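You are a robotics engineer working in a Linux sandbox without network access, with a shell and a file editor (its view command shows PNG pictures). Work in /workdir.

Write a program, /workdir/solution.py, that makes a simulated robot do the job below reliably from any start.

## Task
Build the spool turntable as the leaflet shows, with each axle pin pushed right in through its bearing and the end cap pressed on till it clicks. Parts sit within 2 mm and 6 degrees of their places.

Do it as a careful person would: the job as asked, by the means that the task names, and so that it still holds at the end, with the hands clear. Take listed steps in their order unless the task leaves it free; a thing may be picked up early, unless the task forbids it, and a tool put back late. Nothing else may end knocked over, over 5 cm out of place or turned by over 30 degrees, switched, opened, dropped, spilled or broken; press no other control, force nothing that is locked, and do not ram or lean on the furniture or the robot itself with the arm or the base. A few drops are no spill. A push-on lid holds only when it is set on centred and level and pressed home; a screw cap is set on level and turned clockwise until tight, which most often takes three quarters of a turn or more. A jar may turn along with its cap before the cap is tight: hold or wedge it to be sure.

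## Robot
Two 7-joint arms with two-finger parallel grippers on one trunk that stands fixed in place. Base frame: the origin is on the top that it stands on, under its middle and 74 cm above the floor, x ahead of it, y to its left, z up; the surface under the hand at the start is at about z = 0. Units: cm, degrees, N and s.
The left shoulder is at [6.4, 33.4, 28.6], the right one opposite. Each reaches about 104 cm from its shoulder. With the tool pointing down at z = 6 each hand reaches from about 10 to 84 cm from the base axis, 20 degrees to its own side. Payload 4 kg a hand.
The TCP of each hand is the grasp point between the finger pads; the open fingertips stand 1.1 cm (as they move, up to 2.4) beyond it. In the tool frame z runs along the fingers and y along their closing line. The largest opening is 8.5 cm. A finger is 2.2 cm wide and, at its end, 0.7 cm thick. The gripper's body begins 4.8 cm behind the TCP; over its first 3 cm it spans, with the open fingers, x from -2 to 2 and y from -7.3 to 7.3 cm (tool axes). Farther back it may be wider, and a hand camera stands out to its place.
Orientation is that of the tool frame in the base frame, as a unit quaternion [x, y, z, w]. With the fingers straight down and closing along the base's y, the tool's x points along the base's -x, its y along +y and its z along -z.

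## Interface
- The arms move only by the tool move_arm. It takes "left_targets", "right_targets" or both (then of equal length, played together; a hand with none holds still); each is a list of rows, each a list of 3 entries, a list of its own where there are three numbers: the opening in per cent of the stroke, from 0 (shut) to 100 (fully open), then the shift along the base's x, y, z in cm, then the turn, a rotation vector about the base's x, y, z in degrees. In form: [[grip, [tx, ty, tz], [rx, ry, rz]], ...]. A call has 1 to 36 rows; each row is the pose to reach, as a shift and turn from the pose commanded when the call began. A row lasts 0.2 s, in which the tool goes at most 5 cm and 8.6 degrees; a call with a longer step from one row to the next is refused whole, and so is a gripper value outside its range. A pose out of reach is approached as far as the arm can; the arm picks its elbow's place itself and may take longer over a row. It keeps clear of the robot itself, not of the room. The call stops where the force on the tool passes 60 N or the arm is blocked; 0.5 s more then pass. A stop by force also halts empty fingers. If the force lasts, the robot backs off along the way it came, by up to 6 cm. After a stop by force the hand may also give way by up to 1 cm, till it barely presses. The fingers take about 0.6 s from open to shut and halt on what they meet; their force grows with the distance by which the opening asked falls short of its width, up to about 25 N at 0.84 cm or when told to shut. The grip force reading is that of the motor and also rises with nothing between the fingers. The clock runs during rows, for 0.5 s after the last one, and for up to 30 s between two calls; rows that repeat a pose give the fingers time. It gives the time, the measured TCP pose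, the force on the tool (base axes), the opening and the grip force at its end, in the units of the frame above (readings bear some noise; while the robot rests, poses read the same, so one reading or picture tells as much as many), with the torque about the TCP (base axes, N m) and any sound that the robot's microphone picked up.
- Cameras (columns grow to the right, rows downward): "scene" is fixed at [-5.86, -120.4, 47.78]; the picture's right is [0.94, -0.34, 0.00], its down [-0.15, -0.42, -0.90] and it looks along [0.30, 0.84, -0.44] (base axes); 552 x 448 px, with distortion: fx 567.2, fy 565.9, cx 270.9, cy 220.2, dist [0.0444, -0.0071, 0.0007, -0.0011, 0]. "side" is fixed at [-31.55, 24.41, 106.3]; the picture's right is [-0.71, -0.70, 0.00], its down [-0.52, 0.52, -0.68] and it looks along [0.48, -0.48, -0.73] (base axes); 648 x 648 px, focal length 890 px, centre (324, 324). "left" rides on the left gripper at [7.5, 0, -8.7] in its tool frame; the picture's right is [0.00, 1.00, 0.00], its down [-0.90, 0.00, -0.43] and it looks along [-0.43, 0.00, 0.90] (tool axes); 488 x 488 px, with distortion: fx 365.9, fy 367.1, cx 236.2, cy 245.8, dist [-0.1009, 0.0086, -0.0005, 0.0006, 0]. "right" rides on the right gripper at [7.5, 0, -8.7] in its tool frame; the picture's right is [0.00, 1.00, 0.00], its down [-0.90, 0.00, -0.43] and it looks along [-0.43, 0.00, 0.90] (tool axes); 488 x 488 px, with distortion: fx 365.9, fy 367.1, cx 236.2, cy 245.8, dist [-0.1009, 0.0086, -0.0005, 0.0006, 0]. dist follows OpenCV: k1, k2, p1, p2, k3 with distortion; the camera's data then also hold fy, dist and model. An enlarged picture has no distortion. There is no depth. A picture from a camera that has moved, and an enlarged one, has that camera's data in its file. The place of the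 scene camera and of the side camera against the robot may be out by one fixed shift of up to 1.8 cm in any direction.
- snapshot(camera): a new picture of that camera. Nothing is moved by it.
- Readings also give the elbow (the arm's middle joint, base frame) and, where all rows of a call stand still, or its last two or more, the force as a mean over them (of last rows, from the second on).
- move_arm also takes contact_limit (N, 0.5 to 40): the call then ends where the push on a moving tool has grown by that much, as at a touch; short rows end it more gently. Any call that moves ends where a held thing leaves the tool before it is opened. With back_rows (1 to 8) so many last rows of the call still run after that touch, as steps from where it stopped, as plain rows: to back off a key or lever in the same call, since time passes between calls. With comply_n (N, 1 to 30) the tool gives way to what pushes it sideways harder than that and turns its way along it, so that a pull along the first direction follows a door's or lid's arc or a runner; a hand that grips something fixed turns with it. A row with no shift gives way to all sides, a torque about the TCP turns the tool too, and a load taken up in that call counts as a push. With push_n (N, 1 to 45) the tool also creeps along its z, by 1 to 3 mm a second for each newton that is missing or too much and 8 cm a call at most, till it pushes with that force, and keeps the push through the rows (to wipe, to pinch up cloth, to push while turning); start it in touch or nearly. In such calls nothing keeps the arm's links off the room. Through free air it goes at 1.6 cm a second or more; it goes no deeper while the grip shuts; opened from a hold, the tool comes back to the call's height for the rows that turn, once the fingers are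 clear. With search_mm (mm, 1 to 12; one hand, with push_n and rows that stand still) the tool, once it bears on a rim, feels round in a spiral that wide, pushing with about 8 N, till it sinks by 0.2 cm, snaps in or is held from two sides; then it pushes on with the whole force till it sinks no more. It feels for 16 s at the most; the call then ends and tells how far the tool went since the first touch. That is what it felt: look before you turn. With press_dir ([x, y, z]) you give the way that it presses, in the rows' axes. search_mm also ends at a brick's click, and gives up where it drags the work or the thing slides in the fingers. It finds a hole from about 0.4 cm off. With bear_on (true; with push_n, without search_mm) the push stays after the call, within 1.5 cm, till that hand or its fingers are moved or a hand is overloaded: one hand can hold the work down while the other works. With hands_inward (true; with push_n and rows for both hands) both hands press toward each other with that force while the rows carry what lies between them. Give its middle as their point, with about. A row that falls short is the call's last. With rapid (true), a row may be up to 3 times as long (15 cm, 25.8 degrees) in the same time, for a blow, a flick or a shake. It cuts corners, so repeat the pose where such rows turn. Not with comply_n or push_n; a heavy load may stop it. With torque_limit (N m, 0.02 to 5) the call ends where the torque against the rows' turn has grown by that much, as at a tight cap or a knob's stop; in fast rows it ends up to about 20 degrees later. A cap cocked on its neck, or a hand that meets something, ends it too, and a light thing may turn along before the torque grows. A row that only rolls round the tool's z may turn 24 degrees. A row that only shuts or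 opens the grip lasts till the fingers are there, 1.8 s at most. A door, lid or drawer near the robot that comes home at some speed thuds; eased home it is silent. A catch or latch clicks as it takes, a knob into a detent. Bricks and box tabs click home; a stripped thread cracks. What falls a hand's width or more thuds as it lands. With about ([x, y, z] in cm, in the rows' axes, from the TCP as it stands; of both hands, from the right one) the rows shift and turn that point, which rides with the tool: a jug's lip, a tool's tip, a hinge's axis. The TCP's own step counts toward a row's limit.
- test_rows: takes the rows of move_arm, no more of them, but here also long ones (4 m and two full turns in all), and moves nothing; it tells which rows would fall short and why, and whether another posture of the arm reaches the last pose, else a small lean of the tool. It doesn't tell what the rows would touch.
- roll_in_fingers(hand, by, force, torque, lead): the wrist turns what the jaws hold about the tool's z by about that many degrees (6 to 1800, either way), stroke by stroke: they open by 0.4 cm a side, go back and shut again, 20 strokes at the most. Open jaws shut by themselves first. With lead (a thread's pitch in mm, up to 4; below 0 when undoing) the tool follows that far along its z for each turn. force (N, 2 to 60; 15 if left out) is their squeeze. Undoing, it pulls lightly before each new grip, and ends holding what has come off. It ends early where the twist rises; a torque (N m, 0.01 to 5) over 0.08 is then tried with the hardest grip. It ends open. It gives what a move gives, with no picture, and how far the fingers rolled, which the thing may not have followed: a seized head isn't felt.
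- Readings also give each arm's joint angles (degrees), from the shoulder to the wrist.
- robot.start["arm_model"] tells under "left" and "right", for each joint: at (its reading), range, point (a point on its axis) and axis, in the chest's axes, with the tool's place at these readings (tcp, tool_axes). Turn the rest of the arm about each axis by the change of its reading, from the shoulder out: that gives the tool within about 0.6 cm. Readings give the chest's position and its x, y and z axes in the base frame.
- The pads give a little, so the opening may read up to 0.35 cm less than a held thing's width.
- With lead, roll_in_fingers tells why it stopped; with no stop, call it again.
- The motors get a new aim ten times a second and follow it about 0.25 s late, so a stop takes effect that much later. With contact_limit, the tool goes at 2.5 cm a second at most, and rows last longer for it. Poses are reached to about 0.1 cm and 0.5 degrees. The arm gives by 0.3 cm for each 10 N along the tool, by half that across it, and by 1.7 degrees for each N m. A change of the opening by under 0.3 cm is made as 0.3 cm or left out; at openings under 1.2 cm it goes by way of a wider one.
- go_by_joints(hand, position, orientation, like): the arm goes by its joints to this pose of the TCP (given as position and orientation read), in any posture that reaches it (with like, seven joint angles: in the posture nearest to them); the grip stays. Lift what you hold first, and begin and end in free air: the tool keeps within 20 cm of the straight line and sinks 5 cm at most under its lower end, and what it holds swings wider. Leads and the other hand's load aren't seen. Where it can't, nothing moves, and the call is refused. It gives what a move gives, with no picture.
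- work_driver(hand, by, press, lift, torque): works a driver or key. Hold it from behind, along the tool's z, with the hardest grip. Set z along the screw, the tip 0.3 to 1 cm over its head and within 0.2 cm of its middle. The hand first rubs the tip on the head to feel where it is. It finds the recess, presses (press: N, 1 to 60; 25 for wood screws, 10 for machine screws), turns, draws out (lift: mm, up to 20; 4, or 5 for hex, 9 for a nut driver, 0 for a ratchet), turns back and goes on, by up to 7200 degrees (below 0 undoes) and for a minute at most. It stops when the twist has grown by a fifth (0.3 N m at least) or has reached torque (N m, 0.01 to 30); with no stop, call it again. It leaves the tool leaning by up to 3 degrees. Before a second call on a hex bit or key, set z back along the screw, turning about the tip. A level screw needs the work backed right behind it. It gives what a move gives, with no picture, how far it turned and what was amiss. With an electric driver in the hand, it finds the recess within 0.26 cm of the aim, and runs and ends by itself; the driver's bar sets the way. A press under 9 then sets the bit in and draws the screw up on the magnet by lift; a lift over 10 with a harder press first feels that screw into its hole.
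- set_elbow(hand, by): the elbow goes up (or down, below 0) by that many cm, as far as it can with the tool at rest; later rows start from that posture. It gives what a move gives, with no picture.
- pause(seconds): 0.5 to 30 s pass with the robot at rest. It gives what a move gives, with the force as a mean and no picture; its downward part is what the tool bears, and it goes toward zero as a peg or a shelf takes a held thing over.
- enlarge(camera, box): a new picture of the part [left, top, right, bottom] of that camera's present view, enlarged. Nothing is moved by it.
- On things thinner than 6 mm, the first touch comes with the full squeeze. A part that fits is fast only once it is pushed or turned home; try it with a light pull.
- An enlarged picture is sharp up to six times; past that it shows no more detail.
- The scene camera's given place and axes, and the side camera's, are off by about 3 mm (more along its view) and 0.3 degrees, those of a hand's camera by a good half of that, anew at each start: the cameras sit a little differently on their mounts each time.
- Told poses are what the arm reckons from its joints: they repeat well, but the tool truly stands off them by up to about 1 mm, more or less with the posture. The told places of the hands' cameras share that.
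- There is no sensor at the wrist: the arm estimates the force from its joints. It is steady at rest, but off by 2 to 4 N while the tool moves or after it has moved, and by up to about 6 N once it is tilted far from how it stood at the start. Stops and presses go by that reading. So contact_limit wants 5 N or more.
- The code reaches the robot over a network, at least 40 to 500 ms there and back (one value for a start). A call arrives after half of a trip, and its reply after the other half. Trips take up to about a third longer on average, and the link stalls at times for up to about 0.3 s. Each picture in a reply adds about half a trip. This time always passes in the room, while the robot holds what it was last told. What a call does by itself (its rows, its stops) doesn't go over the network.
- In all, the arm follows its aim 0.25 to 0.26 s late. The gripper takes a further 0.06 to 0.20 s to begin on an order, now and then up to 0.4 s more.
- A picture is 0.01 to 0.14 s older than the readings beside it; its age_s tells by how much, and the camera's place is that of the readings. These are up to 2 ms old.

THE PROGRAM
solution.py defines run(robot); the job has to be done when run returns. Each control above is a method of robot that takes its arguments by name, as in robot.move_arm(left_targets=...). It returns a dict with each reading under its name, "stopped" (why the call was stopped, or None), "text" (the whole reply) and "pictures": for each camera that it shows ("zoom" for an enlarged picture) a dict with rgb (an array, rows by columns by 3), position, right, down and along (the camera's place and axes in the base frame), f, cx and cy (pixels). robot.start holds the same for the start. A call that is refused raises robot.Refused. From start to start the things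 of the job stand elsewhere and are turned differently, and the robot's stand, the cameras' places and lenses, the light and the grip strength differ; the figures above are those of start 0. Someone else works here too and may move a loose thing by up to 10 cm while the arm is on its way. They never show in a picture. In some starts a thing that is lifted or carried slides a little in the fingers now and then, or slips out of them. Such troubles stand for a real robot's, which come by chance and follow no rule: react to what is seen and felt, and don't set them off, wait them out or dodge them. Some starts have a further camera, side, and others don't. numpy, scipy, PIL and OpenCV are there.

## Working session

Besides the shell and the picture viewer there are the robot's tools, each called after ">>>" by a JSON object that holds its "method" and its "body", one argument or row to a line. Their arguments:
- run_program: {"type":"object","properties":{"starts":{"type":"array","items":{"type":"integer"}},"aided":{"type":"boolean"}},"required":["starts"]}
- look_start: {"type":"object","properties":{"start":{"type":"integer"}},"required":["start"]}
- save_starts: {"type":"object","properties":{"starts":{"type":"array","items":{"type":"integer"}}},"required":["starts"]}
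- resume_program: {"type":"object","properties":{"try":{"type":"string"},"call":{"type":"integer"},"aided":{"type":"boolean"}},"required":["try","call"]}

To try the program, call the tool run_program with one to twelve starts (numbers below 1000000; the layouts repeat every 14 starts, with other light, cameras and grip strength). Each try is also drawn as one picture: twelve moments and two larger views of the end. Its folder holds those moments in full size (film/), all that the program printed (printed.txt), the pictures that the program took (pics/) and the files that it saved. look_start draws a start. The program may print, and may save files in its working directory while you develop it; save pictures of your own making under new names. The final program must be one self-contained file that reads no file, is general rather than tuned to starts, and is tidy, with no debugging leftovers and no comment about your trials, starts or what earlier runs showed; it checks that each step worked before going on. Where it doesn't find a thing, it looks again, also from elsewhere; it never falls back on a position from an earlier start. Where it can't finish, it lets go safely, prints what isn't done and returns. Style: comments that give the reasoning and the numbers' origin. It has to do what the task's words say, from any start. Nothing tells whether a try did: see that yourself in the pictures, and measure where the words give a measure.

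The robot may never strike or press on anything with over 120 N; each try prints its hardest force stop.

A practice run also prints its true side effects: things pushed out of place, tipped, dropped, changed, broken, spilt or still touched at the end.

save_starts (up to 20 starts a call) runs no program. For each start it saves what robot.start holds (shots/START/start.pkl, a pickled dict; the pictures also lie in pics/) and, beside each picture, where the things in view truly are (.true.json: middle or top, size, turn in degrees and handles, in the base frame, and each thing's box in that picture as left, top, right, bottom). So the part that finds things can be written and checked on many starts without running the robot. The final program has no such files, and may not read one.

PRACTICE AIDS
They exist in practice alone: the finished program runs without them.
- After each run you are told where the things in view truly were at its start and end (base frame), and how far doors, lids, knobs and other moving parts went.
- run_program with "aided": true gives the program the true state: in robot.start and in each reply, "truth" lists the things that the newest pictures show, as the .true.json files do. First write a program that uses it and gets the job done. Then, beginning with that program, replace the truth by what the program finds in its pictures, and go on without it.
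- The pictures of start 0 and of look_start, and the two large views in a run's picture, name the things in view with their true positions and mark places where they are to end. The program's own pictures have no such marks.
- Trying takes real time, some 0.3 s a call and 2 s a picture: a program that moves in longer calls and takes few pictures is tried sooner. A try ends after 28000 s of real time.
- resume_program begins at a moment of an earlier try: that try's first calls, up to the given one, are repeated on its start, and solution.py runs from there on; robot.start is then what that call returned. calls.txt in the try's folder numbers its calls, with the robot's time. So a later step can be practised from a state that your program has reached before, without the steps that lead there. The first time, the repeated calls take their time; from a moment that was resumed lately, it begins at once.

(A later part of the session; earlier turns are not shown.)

```bash
cd /workdir; cat src/1_*.py src/2_*.py
```

```text
import copy
from functools import lru_cache
from itertools import islice, permutations, product

import cv2
import numpy as np
from scipy import ndimage
from scipy.spatial import ConvexHull
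from scipy.spatial.transform import Rotation

# ----------------------------------------------------------------------------------------------
# Geometry. Lengths are in cm, angles in degrees, poses are 4 x 4 matrices in the base frame.
# ----------------------------------------------------------------------------------------------

X, Y, Z = np.eye(3)
norm = np.linalg.norm


def unit(v):
    return v / max(norm(v), 1e-9)


def heading(angle):
    """The level direction at that angle from x."""
    return np.array([np.cos(np.radians(angle)), np.sin(np.radians(angle)), 0.0])


def azimuth(v):
    return np.degrees(np.arctan2(v[..., 1], v[..., 0]))


def wrap(angle):
    return (angle + 180.0) % 360.0 - 180.0


def angle_between(a, b):
    return np.degrees(np.arccos(np.clip(unit(a) @ unit(b), -1, 1)))


def turn(axis, angle):
    """Rotation matrix about a unit axis (Rodrigues' formula)."""
    x, y, z = axis
    k = np.array([[0, -z, y], [z, 0, -x], [-y, x, 0]])
    return np.eye(3) + np.sin(np.radians(angle)) * k + (1 - np.cos(np.radians(angle))) * k @ k


def rotation_vector(rotation):
    return Rotation.from_matrix(rotation).as_rotvec(degrees=True)


def pose(position=(0, 0, 0), rotation=None):
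    result = np.eye(4)
    result[:3, 3] = position
    if rotation is not None:
        result[:3, :3] = rotation
    return result


def place_of(frame):
    return frame[:3, 3]


def inverse(frame):
    return pose(-frame[:3, :3].T @ frame[:3, 3], frame[:3, :3].T)


def shifted(frame, shift):
    return pose(place_of(frame) + shift, frame[:3, :3])


def apply(frame, points):
    return np.asarray(points) @ frame[:3, :3].T + frame[:3, 3]


def level_distance(a, b):
    return np.hypot(a[0] - b[0], a[1] - b[1])


def tool_rotation(yaw, pitch=0.0, roll=0.0):
    """Fingers down, the camera looking toward `yaw`. A pitch above 0 points the fingers that way too."""
    return turn(Z, yaw) @ turn(X, roll) @ turn(Y, -pitch) @ np.diag([-1.0, 1.0, -1.0])


def tool_angles(frame):
    """The (yaw, pitch, roll) of tool_rotation that give this pose."""
    yaw, roll, tip = Rotation.from_matrix(frame[:3, :3] @ np.diag([-1.0, 1.0, -1.0])).as_euler('ZXY', degrees=True)
    return np.array([yaw, -tip, roll])


def straight(start, end, step, turn_step=6.0):
    """Poses from just after start to end, no more than step and turn_step apart."""
    vector = rotation_vector(end[:3, :3] @ start[:3, :3].T)
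    shift = place_of(end) - place_of(start)
    count = int(max(norm(shift) / step, norm(vector) / turn_step)) + 1
    return [pose(place_of(start) + shift * k, turn(unit(vector), norm(vector) * k) @ start[:3, :3])
            for k in np.arange(1, count + 1) / count]


# ----------------------------------------------------------------------------------------------
# Shapes of the hand and the parts, as unions of convex solids. The sizes are measured in
# enlarged hand-camera pictures; the bearing is a standard 608 (22 x 7 mm, 8 mm bore).
# ----------------------------------------------------------------------------------------------

class Solid:
    """A convex body or a flat patch. `colour` tells its outline from other edges: the colour lies
    inside the outline, or outside it for a hole. With traced=False it only hides other things."""

    def __init__(self, corners, colour=None, hole=False, traced=True):
        self.corners = np.asarray(corners, float)
        self.colour, self.hole, self.traced = colour, hole, traced
        flat = np.linalg.svd(self.corners - self.corners.mean(0), compute_uv=False)[2] < 1e-6
        self.faces = None if flat else np.unique(ConvexHull(self.corners).equations.round(5), axis=0)
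        self.middle = self.corners.mean(0)
        self.radius = norm(self.corners - self.middle, axis=1).max()

    def distance(self, points):
        """How far each point lies outside the body, or a little less near its edges."""
        return (points @ self.faces[:, :3].T + self.faces[:, 3]).max(1)

    def hides(self, points, eye):
        """For each point, whether the line of sight to it runs through the body."""
        if self.faces is None:
            return np.zeros(len(points), bool)
        normals, offsets = self.faces[:, :3], self.faces[:, 3] + 0.02      # grazing doesn't count
        slope = (points - eye) @ normals.T
        crossing = -(normals @ eye + offsets) / np.where(abs(slope) < 1e-9, 1e-9, slope)
        enters = np.where(slope < 0, crossing, 0).max(1)
        leaves = np.where(slope >= 0, crossing, 1).min(1)
        return enters < np.minimum(leaves, 1)


def rings(*profile, sides=40):
    """Corners of a body of revolution about z, from (radius, height) pairs."""
    angles = np.arange(sides) * 2 * np.pi / sides
    return np.vstack([np.c_[r * np.cos(angles), r * np.sin(angles), np.full(sides, z)] for r, z in profile])


def box(xs, ys, zs):
    return np.array([[x, y, z] for x in xs for y in ys for z in zs], float)


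# Base: the origin lies on the table under the post, and x points to the first fork.
BASE_RADIUS, BASE_TOP, SHOULDER_TOP, POST_TOP = 6.1, 0.37, 2.85, 6.0
FORK_RADIUS, FORK_OUTSIDE, AXLE_HEIGHT = 5.0, 5.96, 1.6


def fork_wall(fork, inner, outer):
    corners = []
    for x, r in ((inner, 0.715), (inner + 0.09, 0.805), (outer - 0.09, 0.805), (outer, 0.715)):
        corners += [(x, r * np.cos(a), AXLE_HEIGHT + r * np.sin(a)) for a in np.linspace(0, np.pi, 13)]
        corners += [(x, -r, BASE_TOP), (x, r, BASE_TOP)]
    return Solid(np.array(corners) @ turn(Z, 120 * fork).T)


def fork_hole(fork, radius):
    circle = rings((0.5, 0), sides=24)[:, [2, 0, 1]] + [radius, 0, AXLE_HEIGHT]
    return Solid(circle @ turn(Z, 120 * fork).T)


BASE_DISC = Solid(rings((BASE_RADIUS, 0.12), (BASE_RADIUS, BASE_TOP), sides=64), 'orange')
FORKS = [fork_wall(k, *wall) for k in range(3) for wall in ((4.05, 4.605), (5.415, FORK_OUTSIDE))]
FORKS += [fork_hole(k, radius) for k in range(3) for radius in (4.05, FORK_OUTSIDE)]
POST = [Solid(rings((0.59, BASE_TOP), (0.59, SHOULDER_TOP), sides=20), traced=False),
        Solid(rings((0.395, SHOULDER_TOP), (0.395, POST_TOP - 0.1), (0.3, POST_TOP), sides=24))]

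# The other parts have their axis along z. The bearing is known by its red seals, as its bare steel
# only mirrors what is around. The pin's origin is under its head, and z points to its tip.
SEAL_RADII = 0.584, 0.95
PIN_HEAD, PIN_SHANK = 1.55, 1.95
PLATTER_RADIUS, HUB_RADIUS, HUB_TOP = 6.8, 2.6, 2.2
CAP_HEIGHT = 1.5
SHAPES = {
    'base': [BASE_DISC] + FORKS + POST,
    'bearing': [Solid(rings((1.05, -0.345), (1.1, -0.295), (1.1, 0.295), (1.05, 0.345)))]
    + [Solid(rings((radius, side * 0.34)), 'red', hole=radius == SEAL_RADII[0])
       for radius in SEAL_RADII for side in (-1, 1)],
    'pin': [Solid(rings((0.7, -PIN_HEAD), (0.808, 0.1 - PIN_HEAD), (0.808, 0), sides=6), 'green'),
            Solid(rings((0.375, 0), (0.375, PIN_SHANK - 0.1), (0.275, PIN_SHANK), sides=24), 'green')],
    'platter': [Solid(rings((PLATTER_RADIUS, 0), (PLATTER_RADIUS, 0.4), sides=64)),
                Solid(rings((HUB_RADIUS, 0.4), (HUB_RADIUS, HUB_TOP)), traced=False),
                Solid(rings((HUB_RADIUS - 0.015, HUB_TOP))), Solid(rings((0.55, HUB_TOP), sides=24))],
    'cap': [Solid(rings((1.06, -0.75), (1.1, -0.71), (1.1, 0.6), (0.95, 0.75)), 'red')],
}

CAMERA_PLACE = np.array([7.5, 0.0, -8.7])
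CAMERA_AXES = np.array([Y, unit(np.array([-0.903, 0, -0.43])), unit(np.array([-0.43, 0, 0.903]))])
OPEN = 8.5


def fingertip(width):
    """How far the fingertips stand beyond the TCP: each pad swings on links 5.7 cm long."""
    return 2.42 - 5.7 + np.sqrt(5.7 ** 2 - (width / 2 - 0.6) ** 2)


def hand_corners(width, margin=0.0):
    """The convex pieces of a hand in its tool frame: a pad, its backing and its links on each side,
    then palm, wrist, cable box, camera and camera housing."""
    tip, pad, m = fingertip(width), width / 2, margin
    links = [(pad + 0.15 - m, tip - 3.75 + m), (pad + 1.3, tip - 3.6 + m), (pad + 3.1 + m, tip - 4.3 + m),
             (6.5 + 0.06 * width + m, -7.0), (6.7, -9.0), (0.6 - m, -8.0)]
    finger = [box((-1.1 - m, 1.1 + m), (pad - m, pad + 0.7 + m), (tip - 3.75, tip + m)),
              box((-0.8 - m, 0.8 + m), (pad + 0.7, pad + 1.3 + m), (tip - 3.75, tip - 0.7 + m)),
              np.array([(side * (m + (1.5 if z > -5 else 2.0)), y, z) for y, z in links for side in (-1, 1)])]
    return finger + [piece * [1, -1, 1] for piece in finger] + [
        box((-2 - m, 2 + m), (-2.4, 2.4), (-10, -4.7 + m)), rings((3.8, -10), (4.6, -33), sides=12),
        box((-5.4, -3), (-1.7, 1.7), (-11.8, -8.1)), box((6.4, 9.7), (-1.5, 1.5), (-11.4, -8.0)),
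        box((3, 7.6), (-4.5, 4.5), (-16, -14))]


def hand_solids(width, margin):
    """The pieces that the hand's own camera can see."""
    return [Solid(corners, traced=False) for corners in hand_corners(width, margin)[:7]]


def surface_points(corners, spacing):
    """Points spread over the surface of a convex body."""
    points = []
    for triangle in corners[ConvexHull(corners).simplices]:
        count = int(norm(triangle - np.roll(triangle, 1, 0), axis=1).max() / spacing) + 1
        a, b = np.triu_indices(count + 1)
        points.append(np.c_[a, b - a, count - b] @ triangle / count)
    points = np.vstack(points)
    return np.vstack([corners, points[np.unique(np.rint(points / spacing), axis=0, return_index=True)[1]]])


@lru_cache(maxsize=None)
def hand_points(width):
    """Close together on the fingers, which work among the parts, and wider apart behind them."""
    spacings = [0.6, 0.8, 1.1] * 2 + [1.0, 2.5, 1.2, 1.2, 1.5]
    return np.vstack([surface_points(*piece) for piece in zip(hand_corners(width), spacings)])


PART_POINTS = {kind: np.vstack([surface_points(solid.corners, 0.8) for solid in shape if solid.faces is not None])
               for kind, shape in SHAPES.items()}

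# The bearing rack is screwed to the table: a plate, three slots for standing bearings and a peg.
RACK_SLOTS, RACK_PEG = (-4.75, -0.75, 3.25), 6.65
RACK = [Solid(box((-9.3, 9.3), (-1.5, 1.5), (0, 0.4)))]
RACK += [Solid(box((x - 0.7, x + 0.7), (-0.9, 0.9), (0.4, 1.1))) for x in RACK_SLOTS]

# The table stands against a wall, which is 60 cm or more ahead of the robot.
WALL = 58.0

# The robot's own trunk: a foot, a plate over it and a pole that leans back. Each arm stands on a column.
TRUNK = [Solid(rings((4.9, 0), (4.9, 5), (3.8, 9), sides=16)), Solid(box((-11, 6.8), (-2.9, 2.9), (9, 11.5))),
         Solid(np.vstack([box((-2.3, 2.3), (-2.3, 2.3), [11]), box((-16, -2), (-5, 5), [75])]))]
COLUMN = Solid(np.vstack([rings((5.0, 0), (5.0, 75), sides=16), box([-5.8], (-2, 2), (0, 12))]))
```

```bash
cd /workdir; cat src/5_*.py
```

```text
# ----------------------------------------------------------------------------------------------
# One arm: what it can reach, and its moves and pictures.
# ----------------------------------------------------------------------------------------------

class Setback(Exception):
    """Something didn't go as planned. The step is tried again from what is seen then."""


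class Failure(Exception):
    """The job cannot be finished."""


# From arm_model: shoulder to elbow, elbow to wrist, and wrist to TCP.
UPPER_ARM, FOREARM, WRIST = 42.1, 31.4, 30.95


class Arm:
    def __init__(self, robot, name):
        self.robot, self.name = robot, name
        self.shoulder = np.array(robot.start['chest position']) + [*robot.start['arm_model'][name]['point'][0][:2], 0]
        self.lens = robot.start['pictures'][name]
        self.mounts = []
        self.table_blueness = None
        self.load, self.grasp = None, None       # the part in the fingers, and its pose in the tool frame
        self.grip = 100.0
        self.rested = True
        self.read(robot.start)

    def read(self, reply):
        self.tool = pose(reply[self.name + '_position'],
                         Rotation.from_quat(reply[self.name + '_orientation']).as_matrix())
        self.width = reply[self.name + '_width']
        self.force = np.array(reply[self.name + '_contact_force'])
        if self.load:
            self.load.pose = self.tool @ self.grasp
        return reply

    # ---- Reach

    def strain(self, tools):
        """For an array of tool poses: 0 where the arm is at ease with its elbow up, more near a limit,
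        and infinite past it. The limits are those of the joints, less a margin. The upper arm also
        has to lean toward the wrist: if it passes the vertical, joint 1 can run round to its end."""
        pointing = tools[..., :3, 2]
        wrist = tools[..., :3, 3] - WRIST * pointing - self.shoulder
        span = norm(wrist, axis=-1, keepdims=True)
        outward = wrist / span
        upward = Z - outward * outward[..., 2:]
        upward /= norm(upward, axis=-1, keepdims=True)
        along = (span ** 2 + FOREARM ** 2 - UPPER_ARM ** 2) / (2 * span)
        forearm = (along * outward - np.sqrt(np.maximum(FOREARM ** 2 - along ** 2, 0)) * upward) / FOREARM
        hinge = np.cross(forearm, pointing)
        bend = np.degrees(np.arctan2(norm(hinge, axis=-1), (forearm * pointing).sum(-1)))
        spin = np.degrees(np.arctan2((hinge * tools[..., :3, 0]).sum(-1), -(hinge * tools[..., :3, 1]).sum(-1)))
        # Joint 5 turns the hinge of the wrist out of the level when the tool leans sideways.
        twist = np.degrees(np.arccos(np.clip((hinge * np.cross(upward, outward)).sum(-1)
                                             / np.maximum(norm(hinge, axis=-1), 1e-6), -1, 1)))
        elbow_out = ((wrist - FOREARM * forearm) * wrist)[..., :2].sum(-1) / norm(wrist[..., :2], axis=-1)
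        room = np.stack([(span[..., 0] - 25.2) / 2, (72.3 - span[..., 0]) / 3, (elbow_out - 2) / 5,
                         (bend - 15) / 12, (112 - bend) / 8,
                         (163 - abs(spin)) / 20, (80 - twist) / 25, (150 - abs(azimuth(wrist))) / 10])
        return np.where((room > 0).all(0), 0.3 * (np.maximum(1 - room, 0) ** 2).sum(0), np.inf)

    def coordinates(self, tool):
        """Numbers in which a straight line is an easy motion for the joints: the wrist's distance and
        bearing from the shoulder, the TCP's height, the tool's lean (two angles) and its spin."""
        wrist = place_of(tool) - WRIST * tool[:3, 2] - self.shoulder
        local = turn(Z, -azimuth(wrist)) @ tool[:3, :3]
        lean = unit(np.cross(-Z, local[:, 2])) * angle_between(-Z, local[:, 2])
        spin = azimuth((turn(unit(lean), -norm(lean)) @ local)[:, 0])
        return np.array([np.hypot(*wrist[:2]), azimuth(wrist), tool[2, 3], lean[0], lean[1], spin])

    def tool_at(self, coordinates):
        distance, bearing, height, *lean, spin = coordinates
        lean = np.array([*lean, 0])
        rotation = turn(Z, bearing) @ turn(unit(lean), norm(lean)) @ tool_rotation(180 + spin)
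        position = self.shoulder + distance * heading(bearing) + WRIST * rotation[:, 2]
        return pose([*position[:2], height], rotation)

    def swing(self, start, end):
        """Poses along a straight line in those coordinates, at most 3 cm and 7 degrees apart."""
        probes = [self.tool_at(start + (end - start) * k) for k in np.linspace(0, 1, 9)]
        count = 8 * max(max(norm(place_of(b) - place_of(a)) / 3, norm(rotation_vector(b[:3, :3] @ a[:3, :3].T)) / 7)
                        for a, b in zip(probes, probes[1:]))
        return [self.tool_at(start + (end - start) * k) for k in np.linspace(0, 1, int(count) + 2)[1:]]

    # ---- Moves

    def rows(self, path):
        """Rows count from the commanded pose. Counting them from the measured one instead takes
        out whatever error the last move left."""
        return [[float(self.grip), (place_of(goal) - place_of(self.tool)).tolist(),
                 rotation_vector(goal[:3, :3] @ self.tool[:3, :3].T).tolist()] for goal in path]

    def would_reach(self, path):
        """The robot's own test, which also knows where the arm would meet the rest of the robot."""
        every = len(path) // 30 + 1
        try:
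            reply = self.robot.test_rows(**{self.name + '_targets': self.rows(path[::-every][::-1])})
        except self.robot.Refused:
            return False
        return not reply.get(self.name + ' hand would fall short')

    def command(self, path, **options):
        self.rested = False
        try:
            return self.read(self.robot.move_arm(**{self.name + '_targets': self.rows(path)}, **options))
        except self.robot.Refused as reason:
            raise Setback(f'a move was refused ({reason})')

    def follow(self, path, **options):
        # 24 rows keep a call's whole turn under 180 degrees.
        for first in range(0, len(path), 24):
            reply = self.command(path[first:first + 24], **options)
            if reply['stopped']:
                raise Setback(f'the {self.name} arm stopped: {reply["stopped"]}')
            if norm(place_of(self.tool) - place_of(path[first:first + 24][-1])) > 1.0:
                raise Setback(f'the {self.name} arm fell short')

    def go(self, goal, step=2.0):
        self.follow(straight(self.tool, goal, step))

    def settle(self, goal):
        """Correct an error of place above half a mm, which is about the least that the joints resolve."""
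        for _ in range(2):
            if norm(place_of(goal) - place_of(self.tool)) > 0.05 or not np.allclose(goal[:3, :3], self.tool[:3, :3], atol=0.015):
                self.go(goal, 1.0)

    def feel(self, goal, step=0.3, limit=7.0):
        """Go slowly, and stop at a touch. The force reading wanders by up to 4 N in motion.
        Returns how far short of the goal the hand is."""
        reply = self.command(straight(self.tool, goal, max(step, norm(place_of(goal) - place_of(self.tool)) / 34)),
                             contact_limit=limit)
        return norm(place_of(goal) - place_of(self.tool)) if reply['stopped'] else 0.0

    def open_to(self, width):
        self.grip = float(np.clip(100 * width / OPEN, 0, 100))
        self.command([self.tool] * 2)

    def raise_elbow(self):
        """The elbow drifts sideways in long moves, and that uses up the range of the wrist."""
        try:
            self.read(self.robot.set_elbow(hand=self.name, by=20))
        except self.robot.Refused:
            pass

    def has_dropped(self):
        return self.load is not None and self.width < GRIPS[self.load.kind][0] - 0.45

    def wait(self, seconds):
        self.read(self.robot.pause(seconds=seconds))
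        self.rested = True

    # ---- Pictures

    @property
    def mount(self):
        return np.median(self.mounts, axis=0) if self.mounts else CAMERA_PLACE

    def look(self, points=None, border=0.5):
        """A picture of those points and `border` cm around them, or else of the whole view."""
        if not self.rested:
            self.wait(0.5)           # a picture is a little older than the readings that go with it
        size = self.lens['rgb'].shape[0] - 1
        low, side = np.zeros(2), size
        if points is not None:
            local = (apply(inverse(self.tool), points) - self.mount) @ CAMERA_AXES.T
            depth = np.maximum(local[:, 2:], 3.0)
            slopes = np.clip(local[:, :2] / depth, -1, 1)
            slopes *= 1 + self.lens.get('dist', [0])[0] * (slopes ** 2).sum(1, keepdims=True)
            pixels = np.clip(self.lens['f'] * slopes + [self.lens['cx'], self.lens['cy']], 0, size)
            # Past six times a picture shows no more detail.
            side = int(np.clip(np.ptp(pixels, axis=0).max() + 2 * border * self.lens['f'] / depth.mean(), size / 6, size))
            low = np.clip((pixels.min(0) + pixels.max(0) - side) / 2, 0, size - side)
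        left, top = int(low[0]), int(low[1])
        reply = self.robot.enlarge(camera=self.name, box=[left, top, left + side, top + side])
        return Picture(reply['pictures']['zoom'], self.tool, self.width, self.mount)
```

```bash
cd /workdir; cat src/6_*.py
```

```text
# ----------------------------------------------------------------------------------------------
# Planning: which hand takes a part how, and along which way it travels.
# ----------------------------------------------------------------------------------------------

class Part:
    def __init__(self, kind, frame=None):
        self.kind, self.pose = kind, frame
        self.found = frame is not None           # if not, the pose is where it was last seen
        self.seat = None

    def bodies(self):
        return [(solid, self.pose) for solid in SHAPES[self.kind] if solid.faces is not None and self.found]


class Seat:
    """Where a part belongs, and the `way_out` from there to where it is just free of its neighbours.
    Both are given in the frame of `holder`, the turntable base, or with none in the robot's frame."""

    def __init__(self, kind, name, frame, way_out, holder=None):
        self.kind, self.name, self.holder = kind, name, holder
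        self.local, self.local_way_out = frame, np.array(way_out, float)

    @property
    def origin(self):
        return self.holder.pose if self.holder else pose()

    @property
    def pose(self):
        return self.origin @ self.local

    @property
    def way_out(self):
        return self.origin[:3, :3] @ self.local_way_out


def leaflet_steps(base):
    """The leaflet's steps 2 to 6, each a list of seats. Each way out ends 4 mm clear."""
    def at_fork(fork, radius):
        # z points to the post, and a flat of the pin's hexagon head lies on top, as the leaflet draws it.
        return pose(rotation=turn(Z, 120 * fork)) @ pose([radius, 0, AXLE_HEIGHT], np.array([Y, -Z, -X]).T)

    def on_post(kind, name, height, underside):
        return [Seat(kind, name, pose(height * Z), (POST_TOP + 0.4 + underside - height) * Z, base)]

    return [[Seat('bearing', f'bearing {k + 1} in its fork', at_fork(k, FORK_RADIUS), 2.3 * Z, base) for k in range(3)],
            [Seat('pin', f'axle pin {k + 1}', at_fork(k, FORK_OUTSIDE), (PIN_SHANK + 0.4) * heading(120 * k), base)
             for k in range(3)],
            on_post('bearing', 'the bearing on the post', SHOULDER_TOP + 0.35, 0.35),
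            on_post('platter', 'the platter', AXLE_HEIGHT + 1.1, 0.0),
            on_post('cap', 'the end cap', 5.9, CAP_HEIGHT / 2)]


class Room:
    """All that a hand has to keep clear of."""

    def __init__(self, arms):
        self.robot = [(solid, pose()) for solid in TRUNK] + [(COLUMN, pose(arm.shoulder * [1, 1, 0])) for arm in arms]
        self.rack, self.parts = [], []
        self.heights = np.full(GRID.shape[:2], 28.0)       # until the table has been seen

    def bodies(self, without=()):
        return self.rack + [body for part in self.parts if part not in without for body in part.bodies()]

    def is_clear(self, tools, width, margin, without=(), load=None):
        """Whether a hand at these poses keeps that margin. It grows behind the fingertips, where an
        error of angle counts for more. `load` gives the points of a held part in the tool frame."""
        local = hand_points(round(min(width, OPEN), 1))
        if load is not None:
            local = np.vstack([local, load])
        tools = np.asarray(tools)
        points = (local @ tools[:, :3, :3].transpose(0, 2, 1) + tools[:, None, :3, 3]).reshape(-1, 3)
        margins = (margin + np.zeros(len(tools)))[:, None] + 0.05 * np.clip(-local[:, 2], 0, 14)
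        return self.is_free(points, margins.ravel(), without)

    def is_free(self, points, margins, without=()):
        if (points[:, 2] - margins < self.heights[cell_of(points)]).any() or (points[:, 0] + margins > WALL).any():
            return False
        low, high = points.min(0) - margins.max(), points.max(0) + margins.max()
        for solid, frame in self.robot + self.bodies(without):
            corners = apply(frame, solid.corners)
            if (corners.max(0) > low).all() and (corners.min(0) < high).all():
                near = ((points > corners.min(0) - margins[:, None]) & (points < corners.max(0) + margins[:, None])).all(1)
                if (solid.distance(apply(inverse(frame), points[near])) < margins[near]).any():
                    return False
        return True


# For each kind: the width in the fingers, where along its axis it is held, and how far below that
# point the pads may reach, best first (what is there above rack, disc or table, less about 1.5 mm).
GRIPS = {'bearing': (2.2, 0.0, (0.9, 0.55, 0.24)), 'pin': (1.6, 0.0, (0.55, 0.45)), 'cap': (2.2, 0.0, (0.55,)),
         'platter': (5.2, 1.3, (0.7,)), 'base': (0.8, 5.0, (1.1,))}
SPARE = 1.2          # how much wider than the part the fingers open
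BACK_OFF = 5.0       # from this far behind a grasp the part is in view past the fingertips
MOST_LEAN = 57.0
PARK_DISTANCE, PARK_HEIGHT = 39.0, 33.0          # clear of the leaflets, with the arm at ease
SPINS = np.array([pose(rotation=turn(Z, angle)) for angle in np.arange(0, 360, 7.5)])
TILTS = np.array([pose(rotation=turn(Y, angle)) for angle in np.arange(0, 360, 7.5)])
FLIP = pose(rotation=turn(X, 180))


def lean_of(tools):
    return np.degrees(np.arccos(np.clip(-tools[..., 2, 2], -1, 1)))


def backed_off(tools, distance=BACK_OFF):
    return tools @ pose(-distance * Z)


def raised(tools, shift):
    return pose(shift) @ tools


def awkwardness(arm, tools, *passing):
    """The cost of working at these poses, which is infinite if they or those passed on the way are out of reach."""
    lean = lean_of(tools)
    cost = np.where(lean < MOST_LEAN, (lean / 30) ** 2, np.inf) + arm.strain(tools)
    return cost + sum(np.where(np.isfinite(arm.strain(other)), 0, np.inf) for other in passing)


def grasps(part):
    """Ways to take a part, as (tilt, cost, tool pose). The jaws always close across the part's axis."""
    width, along, rooms = GRIPS[part.kind]
    axis = part.pose[:3, 2]
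    across = unit(np.cross(Z, axis)) if abs(axis[2]) < 0.999 else unit(np.cross(axis, X))
    upright = pose(apply(part.pose, along * Z), np.array([np.cross(across, axis), across, axis]).T)
    for tilt, tilted in enumerate(TILTS):
        tools = upright @ SPINS[::2 if abs(axis[2]) > 0.9 else 1] @ tilted
        # A sideways lean brings one finger low, which only the bearing's height leaves room for.
        tools = tools[(lean_of(tools) < MOST_LEAN) & (abs(tools[:, 2, 1]) < (0.4 if part.kind == 'bearing' else 0.1))]
        if part.kind == 'bearing' and min(abs(tilted[2, :3] @ unit(depth * Z - CAMERA_PLACE))
                                          for depth in (1.5, 1.5 + BACK_OFF)) < 0.25:
            continue                      # the camera would see the seal edge on
        for tool in tools:
            down_x, down_z = unit(-tool[2, [0, 2]])
            for rank, room in enumerate(rooms):
                # As far as it can be from the pad's lower side edge and from its tip.
                inset = min(1.1, room / max(2 * abs(down_x), 1e-6))
                depth = (room - inset * abs(down_x)) / down_z
                grasp = tool @ pose([-np.sign(down_x) * (1.1 - inset), 0, depth - fingertip(width)])
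                cost = 0.5 * rank
                if part.kind == 'pin':
                    # The pads stay 2.5 mm behind the head's face, so that the head reaches the fork first.
                    pad = apply(grasp, box((-1.1, 1.1), [0], fingertip(width) - np.array([0, 1.7])))
                    grasp = shifted(grasp, -axis * (0.25 + ((pad - place_of(part.pose)) @ axis).max()))
                    cost += (down_x / 0.25) ** 2 + (0.8 if tool[:3, 0] @ axis > 0 else 0)
                    if abs(down_x) > 0.4:
                        continue
                yield tilt, cost, grasp


def placings(arm, seat, grasp):
    """The part's poses that suit a seat (it may spin about its axis), the tool poses, and their cost."""
    frames = seat.pose @ SPINS
    extra = np.zeros(len(SPINS))
    if seat.kind == 'bearing':
        # Either face may lead. In a fork it may also be let go 3.5 mm early, where the pads need that.
        frames, extra = np.vstack([frames, seat.pose @ FLIP @ SPINS]), np.tile(extra, 2)
        if abs(seat.pose[2, 2]) < 0.5:
            frames, extra = np.vstack([frames, raised(frames, 0.35 * Z)]), np.r_[extra, extra + 1.0]
    elif seat.kind == 'pin':
        extra[np.arange(len(SPINS)) % 8 != 0] = 2.0 if seat.holder else 1.0        # no flat on top
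    elif seat.kind == 'base':
        extra[1:] = np.inf
    tools = frames @ inverse(grasp)
    cost = extra + awkwardness(arm, tools, raised(tools, seat.way_out), raised(tools, seat.way_out + 4 * Z),
                               backed_off(tools))
    return frames, tools, cost


def clear_placings(room, arm, part, seat, grasp):
    """(cost, the part's pose) for the placings at which the hand touches nothing, the best first."""
    frames, tools, cost = placings(arm, seat, grasp)
    width = GRIPS[part.kind][0]
    carried = [part] + ([p for p in room.parts if p.seat] if part.kind == 'base' else [])
    for index in np.argsort(cost)[:min(20, np.isfinite(cost).sum())]:
        tool = tools[index]
        entry = shifted(tool, seat.way_out)
        if (room.is_clear([tool, backed_off(tool, 2), backed_off(tool)], width + 0.6, 0.08, carried)
                and room.is_clear([shifted(tool, seat.way_out / 2), entry, shifted(entry, 4 * Z)], width, 0.08, carried)):
            yield cost[index], frames[index]


class Plan:
    def __init__(self, cost, arm, part, seat, grasp):
        self.cost, self.arm, self.part, self.seat = cost, arm, part, seat
        self.grasp = grasp           # the part's pose in the tool frame


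def plan_transfer(room, arms, part, seat, shunned=()):
    """The best way for one hand to bring a part to a seat, or None. `shunned` are (arm, tool pose) of
    grasps that have failed."""
    def in_hand(tool):
        return inverse(tool) @ part.pose

    ways = list(grasps(part))
    if not ways:
        return None
    tools = np.array([tool for _, _, tool in ways])
    options = []
    for arm in arms:
        at_seat = {}
        for (tilt, cost, tool), at_part in zip(ways, awkwardness(arm, tools, backed_off(tools), raised(tools, 4 * Z))):
            if np.isfinite(at_part):
                if tilt not in at_seat:
                    at_seat[tilt] = placings(arm, seat, in_hand(tool))[2].min()
                cost += at_part + sum(1.5 for other, failed in shunned if other is arm
                                      and norm(rotation_vector(failed[:3, :3].T @ tool[:3, :3])) < 20)
                options.append((cost + at_seat[tilt], cost, arm, tool))
    options = sorted((option for option in options if np.isfinite(option[0])), key=lambda option: option[0])
    best, placed = None, {}
    for least, cost, arm, tool in options[:500]:
        if best and least > best.cost - 0.05:
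            break
        # Grasps that differ only by a spin about the part's axis come to the same at the seat.
        key = (arm.name, *np.round(inverse(in_hand(tool))[2], 1), round(in_hand(tool)[2, 3], 1))
        if placed.get(key, True) and room.is_clear([tool, backed_off(tool, 2), backed_off(tool), shifted(tool, 3 * Z)],
                                                   GRIPS[part.kind][0] + SPARE, 0.06, [part]):
            if key not in placed:
                placed[key] = next(clear_placings(room, arm, part, seat, in_hand(tool)), None)
            if placed[key] and (not best or cost + placed[key][0] < best.cost):
                best = Plan(cost + placed[key][0], arm, part, seat, inverse(tool) @ part.pose)
    return best


def routes(room, arm, goal, width):
    """Paths to a pose that keep clear of everything: up, across and down. The lowest and most direct
    come first, so that a part that slips out falls only a little."""
    without, load = [], None
    if arm.load:
        without, load = [arm.load], apply(arm.grasp, PART_POINTS[arm.load.kind])

    def passable(path, margin, load):
        # An arm that starts at a limit has to be let out of it.
        in_reach = np.isfinite(arm.strain(np.array(path))).all() or not np.isfinite(arm.strain(arm.tool))
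        return in_reach and room.is_clear(path, width, margin, without, load)

    def climbs(tool, height):
        """Straight up, or back along the fingers where something is overhead."""
        for direction in (Z, tool[:3, 2] / tool[2, 2]):
            path = straight(tool, shifted(tool, direction * max(height - tool[2, 3], 0)), 2.5)
            if height <= tool[2, 3] or passable(path, 0.05, None):
                return path
        return None

    lowest = min(arm.tool[2, 3], goal[2, 3])
    detours = ((0, None), (6, (30, 0)), (9, (PARK_DISTANCE, 0)), (25, (PARK_DISTANCE, PARK_HEIGHT)))
    for rise, (_, detour) in sorted(product((0, 2.5, 5, 8, 12, 18, 26), detours), key=lambda way: way[0] + way[1][0]):
        up, down = climbs(arm.tool, lowest + rise), climbs(goal, lowest + rise)
        if not up or not down:
            continue
        stops = [arm.coordinates(up[-1]), arm.coordinates(down[-1])]
        if detour:
            # Beside its own column the hand has to move out and straighten up before it can spin.
            stops[1:1] = [np.array([np.clip(stop[0], detour[0], 60), stop[1], max(stop[2], detour[1]), 0, 0, stop[5]])
                          for stop in stops]
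        across = [tool for start, end in zip(stops, stops[1:]) for tool in arm.swing(start, end)]
        # The ends may lie close to something; the margin for the arm's lag grows away from them.
        from_ends = np.minimum(np.arange(len(across)) + 1, np.arange(len(across))[::-1])
        if passable(across, np.minimum(0.06 + 0.3 * from_ends, 0.9), load):
            # The corners are repeated, or the arm would cut them.
            yield up + up[-1:] + across + down[::-1] + [goal]


def easiest(room, arms, tools, width, without=()):
    """(arm, tool pose) for those poses that a hand can reach and back away from, the easiest first."""
    tools = np.array(tools)
    options = []
    for arm in arms:
        detour = norm(tools[:, :3, 3] - place_of(arm.tool), axis=1) / 100 + (1 - tools[:, :3, 0] @ arm.tool[:3, 0]) / 8
        costs = awkwardness(arm, tools, backed_off(tools)) + detour
        options += [(cost, arm, tool) for cost, tool in zip(costs, tools) if np.isfinite(cost)]
    for _, arm, tool in sorted(options, key=lambda option: option[0]):
        if room.is_clear([tool, backed_off(tool, 2), backed_off(tool)], width, 0.08, [*without, arm.load]):
            yield arm, tool


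def in_view(room, tool, target):
    """Whether that point lies in the open part of the hand camera's view, with 3 cm free around it."""
    eye = apply(tool, CAMERA_PLACE)
    across, down, depth = CAMERA_AXES @ (apply(inverse(tool), target) - CAMERA_PLACE)
    if not (abs(across) < 0.45 * depth and -0.45 * depth < down < 0.1 * depth):
        return False
    shares = np.linspace(0.2, 0.9, 15)
    return room.is_free(target + shares[:, None] * (eye - target), 3 * (1 - shares), room.parts)


def viewpoints(room, arms, target, distance):
    """(arm, tool pose) from which that point can be seen from about that far, each from another side."""
    rotations = [tool_rotation(yaw, pitch) for yaw in range(0, 360, 15) for pitch in (-15, 0, 15, 30)]
    tools = [pose(target - rotation @ (CAMERA_PLACE + distance * CAMERA_AXES[2]), rotation) for rotation in rotations]
    here = [(arm, arm.tool) for arm in arms if 0.7 < norm(apply(arm.tool, CAMERA_PLACE) - target) / distance < 1.4]
    sights = []
    for source in (here, easiest(room, arms, tools, OPEN)):
        for arm, tool in source:
            sight = target - apply(tool, CAMERA_PLACE)
            if all(angle_between(sight, other) > 25 for other in sights) and in_view(room, tool, target):
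                sights.append(sight)
                yield arm, tool


def resting_poses(kind, place):
    """The ways in which a part can lie on the table there; the first are those in which it is laid out."""
    def spun(height, rotation, angles):
        return [pose([*place[:2], height], turn(Z, angle) @ rotation) for angle in angles]
    on_side = np.array([Y, Z, X]).T
    if kind == 'base':
        return spun(0, np.eye(3), range(0, 120, 20))
    if kind == 'platter':
        return spun(0, np.eye(3), [0])
    if kind == 'bearing':
        return spun(0.35, np.eye(3), [0]) + spun(1.1, on_side, range(0, 180, 30))
    if kind == 'cap':
        return spun(CAP_HEIGHT / 2, np.eye(3), [0]) + spun(1.1, on_side, range(0, 360, 45))
    return [frame @ pose(0.45 * Z) for frame in spun(0.7, on_side, range(0, 360, 30))] + spun(PIN_HEAD, np.eye(3), [0, 30])
```

```bash
cd /workdir; cat src/7_*.py
```

```text
# ----------------------------------------------------------------------------------------------
# Keeping track of the parts.
# ----------------------------------------------------------------------------------------------

# Views that together cover the table in front of the leaflets and around the arms' columns: the hand's
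# bearing from its shoulder, and its spin. An idle hand is parked at its first view.
SURVEY = {'left': [(45, 30), (-40, -110), (-65, 0)],
          'right': [(-80, 0), (-120, 0), (-50, -40), (-20, -55), (20, 55), (50, 40), (70, 0)]}

# How much of a part's outline must lie on edges. Bare steel mirrors its surroundings, so it gives least.
SUPPORT = {'base': 0.7, 'bearing': 0.45, 'pin': 0.65, 'platter': 0.6, 'cap': 0.6}


class Scene:
    """The hands, the parts and what is known of their places."""

    def __init__(self, robot):
        self.arms = [Arm(robot, name) for name in ('left', 'right')]
        self.room = Room(self.arms)
        self.base, self.platter, self.cap = Part('base'), Part('platter'), Part('cap')
        self.bearings, self.pins = [Part('bearing') for _ in range(4)], [Part('pin') for _ in range(3)]
        self.room.parts = [self.base, *self.bearings, *self.pins, self.platter, self.cap]

    # ---- Getting about

    def route(self, arm, goal):
        """Bring a hand to a pose. Returns False, with the hand unmoved, if there is no way."""
        if norm(place_of(goal) - place_of(arm.tool)) < 0.15 and np.allclose(goal[:3, :3], arm.tool[:3, :3], atol=0.02):
            return True
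        for attempt, path in enumerate(islice(routes(self.room, arm, goal, max(arm.width, arm.grip * OPEN / 100)), 4)):
            if attempt == 1:
                arm.raise_elbow()
            if arm.would_reach(path):
                arm.follow(path)
                return True
        return False

    @staticmethod
    def survey_pose(arm, bearing, spin):
        return arm.tool_at([PARK_DISTANCE, bearing, PARK_HEIGHT, 0, 0, spin])

    def park(self, arm):
        if not self.route(arm, self.survey_pose(arm, *SURVEY[arm.name][0])):
            raise Setback(f'the {arm.name} hand cannot get out of the way')

    def travel(self, arm, goal):
        """Like route, after the other hand has made room."""
        for other in self.arms:
            if other is not arm:
                self.park(other)
        return self.route(arm, goal)

    def visits(self, target, distance, count):
        """Bring a hand to one viewpoint after another. A platter in the fingers blocks the view."""
        arms = [arm for arm in self.arms if arm.load is not self.platter]
        ways = islice(viewpoints(self.room, arms, target, distance), count + 3)
        return islice((arm for arm, tool in ways if self.travel(arm, tool)), count)

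    # ---- Parts whose places are about known

    def sight(self, arm, part, guesses, spread, reach, axes=np.eye(3), shape=None):
        """Take a picture of a part and fit its shape, starting from each guess."""
        shape = shape or SHAPES[part.kind]
        corners = np.vstack([apply(guess, solid.corners) for guess in guesses for solid in shape])
        others = self.room.robot + self.room.bodies(without=[part])
        return best_fit(arm.look(corners, reach + 0.3), shape, guesses, spread, reach, others, axes)

    def set_base(self, frame):
        """What sits on the base goes with it."""
        for part in self.room.parts:
            if part.seat:
                part.pose = frame @ inverse(self.base.pose) @ part.pose
        self.base.pose = frame

    def locate(self, arm, part, reach):
        """Measure a part that rests within `reach` of where it was. Its height is known from what it
        rests on, to within the 1 mm by which the hand's pose may be off."""
        covered = part is self.base and self.platter.seat
        seen = self.platter if covered else part
        lean = 3.0 if part.kind == 'bearing' else 0.3
        found = self.sight(arm, seen, [seen.pose], [reach, reach, 0.06, lean, lean, 8 * reach], reach)
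        if found.support < SUPPORT[seen.kind]:
            part.found = False
            raise Setback(f'the {part.kind} is not where it was')
        if covered:
            self.set_base(shifted(part.pose, (place_of(found.pose) - place_of(seen.pose)) * [1, 1, 0]))
        elif part is self.base:
            self.set_base(found.pose)
        else:
            part.pose = found.pose

    def measure_load(self, arm):
        """Measure the part in the fingers. The pads centre it and keep its axis parallel to them, but it
        may slide or swivel between them."""
        part = arm.load
        guesses = [part.pose]
        if part.kind == 'pin':
            # A pin lies on a flat, so it is taken across its corners (1.61 cm). In the fingers it may roll
            # onto its flats (1.40 cm) and sink by 2.5 mm. The opening tells how far it has rolled.
            for _ in range(5):
                if 1.44 < arm.width < 1.57:
                    arm.wait(1.0)
            was = (azimuth(arm.grasp[1]) + 30) % 60 - 30
            now = 30.0 if arm.width < 1.5 else 0.0
            rolled = part.pose @ pose(rotation=turn(Z, was - now))
            guesses = [rolled] + [shifted(rolled, 0.25 * arm.tool[:3, 2])] * int(abs(abs(was) - now) > 15)
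        for reach in (0.3, 0.9):
            found = self.sight(arm, part, guesses, [reach / 2, 0.03, reach / 2, 0.5, 20 * reach, 0.5], reach,
                               arm.tool[:3, :3])
            if found.support >= SUPPORT[part.kind]:
                part.pose, arm.grasp = found.pose, inverse(arm.tool) @ found.pose
                return
        raise Setback(f'the {part.kind} in the fingers is unclear')

    # ---- Searching

    def top_view(self, pictures, hidden=()):
        view = TopView()
        for arm, picture in pictures:
            view.add(picture, arm.table_blueness, self.room.robot + [body for part in hidden for body in part.bodies()])
        return view

    def sweep(self, offset):
        """(arm, picture) from all over the table, with the views' bearings changed by `offset`."""
        pictures = []
        for arm in self.arms:
            if not arm.load:
                arm.grip = 100.0
                for bearing, spin in SURVEY[arm.name][::-1 if arm.name == 'left' else 1]:
                    if self.travel(arm, self.survey_pose(arm, bearing + offset, spin)):
                        pictures.append((arm, arm.look()))
        return pictures

    def calibrate(self, arm, pictures):
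        """The camera's place on the hand, and the colour of the table in its pictures."""
        arm.mounts += [mount for mount in map(measure_mount, pictures) if mount is not None]
        blueness = []
        for picture in pictures:
            picture.eye = apply(picture.tool, arm.mount)
            rows, columns = picture.rgb.shape[:2]
            ground = picture.on_level(np.stack(np.meshgrid(np.arange(columns), np.arange(rows)), -1), 0)
            # The robot stands on the table, and most of what lies just in front of it is bare.
            bare = (abs(ground[..., 0] - 17) < 13) & (abs(ground[..., 1]) < 45)
            blueness.append(picture.blueness()[bare & ~picture.covered_by(picture.hand + self.room.robot)])
        arm.table_blueness = np.median(np.concatenate(blueness))

    def footprints(self, bodies):
        mask = np.zeros(GRID.shape[:2], np.uint8)
        for solid, frame in bodies:
            cells = np.column_stack(cell_of(apply(frame, solid.corners))[::-1]).astype(np.int32)
            cv2.fillConvexPoly(mask, cv2.convexHull(cells), 1)
        return mask > 0

    def candidates(self, view, kind):
        """Places in a top view where a part of that kind may lie."""
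        if kind in ('base', 'platter'):
            centre = view.disc('orange', BASE_RADIUS) if kind == 'base' else view.disc('grey', PLATTER_RADIUS)
            return [] if centre is None else [centre]
        # Seen from above a pin covers 4 cm2, the cap 4 to 7, and a bearing's seal 2 at the most.
        colour, smallest, largest = {'pin': ('green', 1.2, 8), 'cap': ('red', 2.5, 9), 'bearing': ('red', 0.3, 4)}[kind]
        ground = grown(self.footprints(self.room.bodies()), 0.5)
        return [points.mean(0) for points in view.blobs(view.share(colour), smallest, largest, ground)]

    def identify(self, part, place):
        """Take a close look, and if need be a second from elsewhere, at whether and how the part lies there."""
        covered = part is self.base and self.platter.seat
        seen = self.platter if covered else part
        guesses = [shifted(guess, seen.pose[2, 3] * Z if covered else 0) for guess in resting_poses(seen.kind, place)]
        for arm in self.visits(np.array([*place, 0.5]), 30, 2):
            found = self.sight(arm, seen, guesses, [0.7, 0.7, 0.1, 1, 1, 15], 1.5 if covered else 0.8)
            if found.support >= SUPPORT[seen.kind]:
                if covered:
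                    self.set_base(shifted(part.pose, (place_of(found.pose) - place_of(seen.pose)) * [1, 1, 0]))
                elif part is self.base and part.pose is not None:
                    self.set_base(found.pose)
                else:
                    part.pose = found.pose
                part.found = True
                return True
        return False

    def survey(self):
        """Map the table and find the parts. A second round, from other places, adds what the first missed."""
        for arm in self.arms:
            # Nothing is known yet, so only go up, and in from the wall.
            arm.go(shifted(arm.tool, max(PARK_HEIGHT - arm.tool[2, 3], 0) * Z), 3.0)
            arm.go(self.survey_pose(arm, *arm.coordinates(arm.tool)[[1, 5]]), 3.0)
        pictures = []
        for offset in (0, 15):
            pictures += self.sweep(offset)
            for arm in self.arms:
                self.calibrate(arm, [picture for taker, picture in pictures if taker is arm])
            view = self.top_view(pictures)
            rack = view.rack()
            places = {kind: self.candidates(view, kind) for kind in ('base', 'pin', 'platter', 'cap')}
            if rack is not None and len(places['pin']) >= 3 and all(places.values()):
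                break
        rough = []
        if rack is not None:
            self.room.rack = [(solid, rack) for solid in RACK]
            frames = [pose([x, 0, 1.5], np.array([Y, Z, X]).T) for x in RACK_SLOTS] + [pose([RACK_PEG, 0, 1.6])]
            for bearing, frame in zip(self.bearings, frames):
                bearing.pose, bearing.found = rack @ frame, True
        for kind, count in (('base', 1), ('pin', 3), ('platter', 1), ('cap', 1)):
            rough += [(Solid(rings((norm(PART_POINTS[kind][:, :2], axis=1).max(), 0))), pose([*place, 0]))
                      for place in places[kind][:count]]
        # Slanted views smear a thing by up to 2 cm beyond its foot.
        explained = grown(self.footprints(self.room.rack + self.room.robot + rough), 2.0)
        self.room.heights = cv2.dilate(view.obstacle_heights(explained), ring_kernel(0, 0.75))
        for kind, kind_places in places.items():
            for place in kind_places:
                missing = [part for part in self.room.parts if part.kind == kind and not part.found]
                if missing:
                    self.identify(missing[0], place)

    def search(self, part):
        """Find a part that has been moved or has fallen: first around its last place, then everywhere."""
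        def picture_sets():
            if part.pose is not None:
                for distance in (30, 45):
                    for arm in self.visits(place_of(part.pose) * [1, 1, 0], distance, 3):
                        yield [(arm, arm.look())]
            for offset in (0, 15):
                yield self.sweep(offset)

        covered = part is self.base and self.platter.seat
        rivals = [other for other in self.room.parts if other.kind in ('bearing', 'pin', 'cap') and not covered]
        for pictures in picture_sets():
            for place in self.candidates(self.top_view(pictures, rivals), 'platter' if covered else part.kind)[:4]:
                if self.identify(part, place):
                    return
        raise Failure(f'the {part.kind} cannot be found')
```

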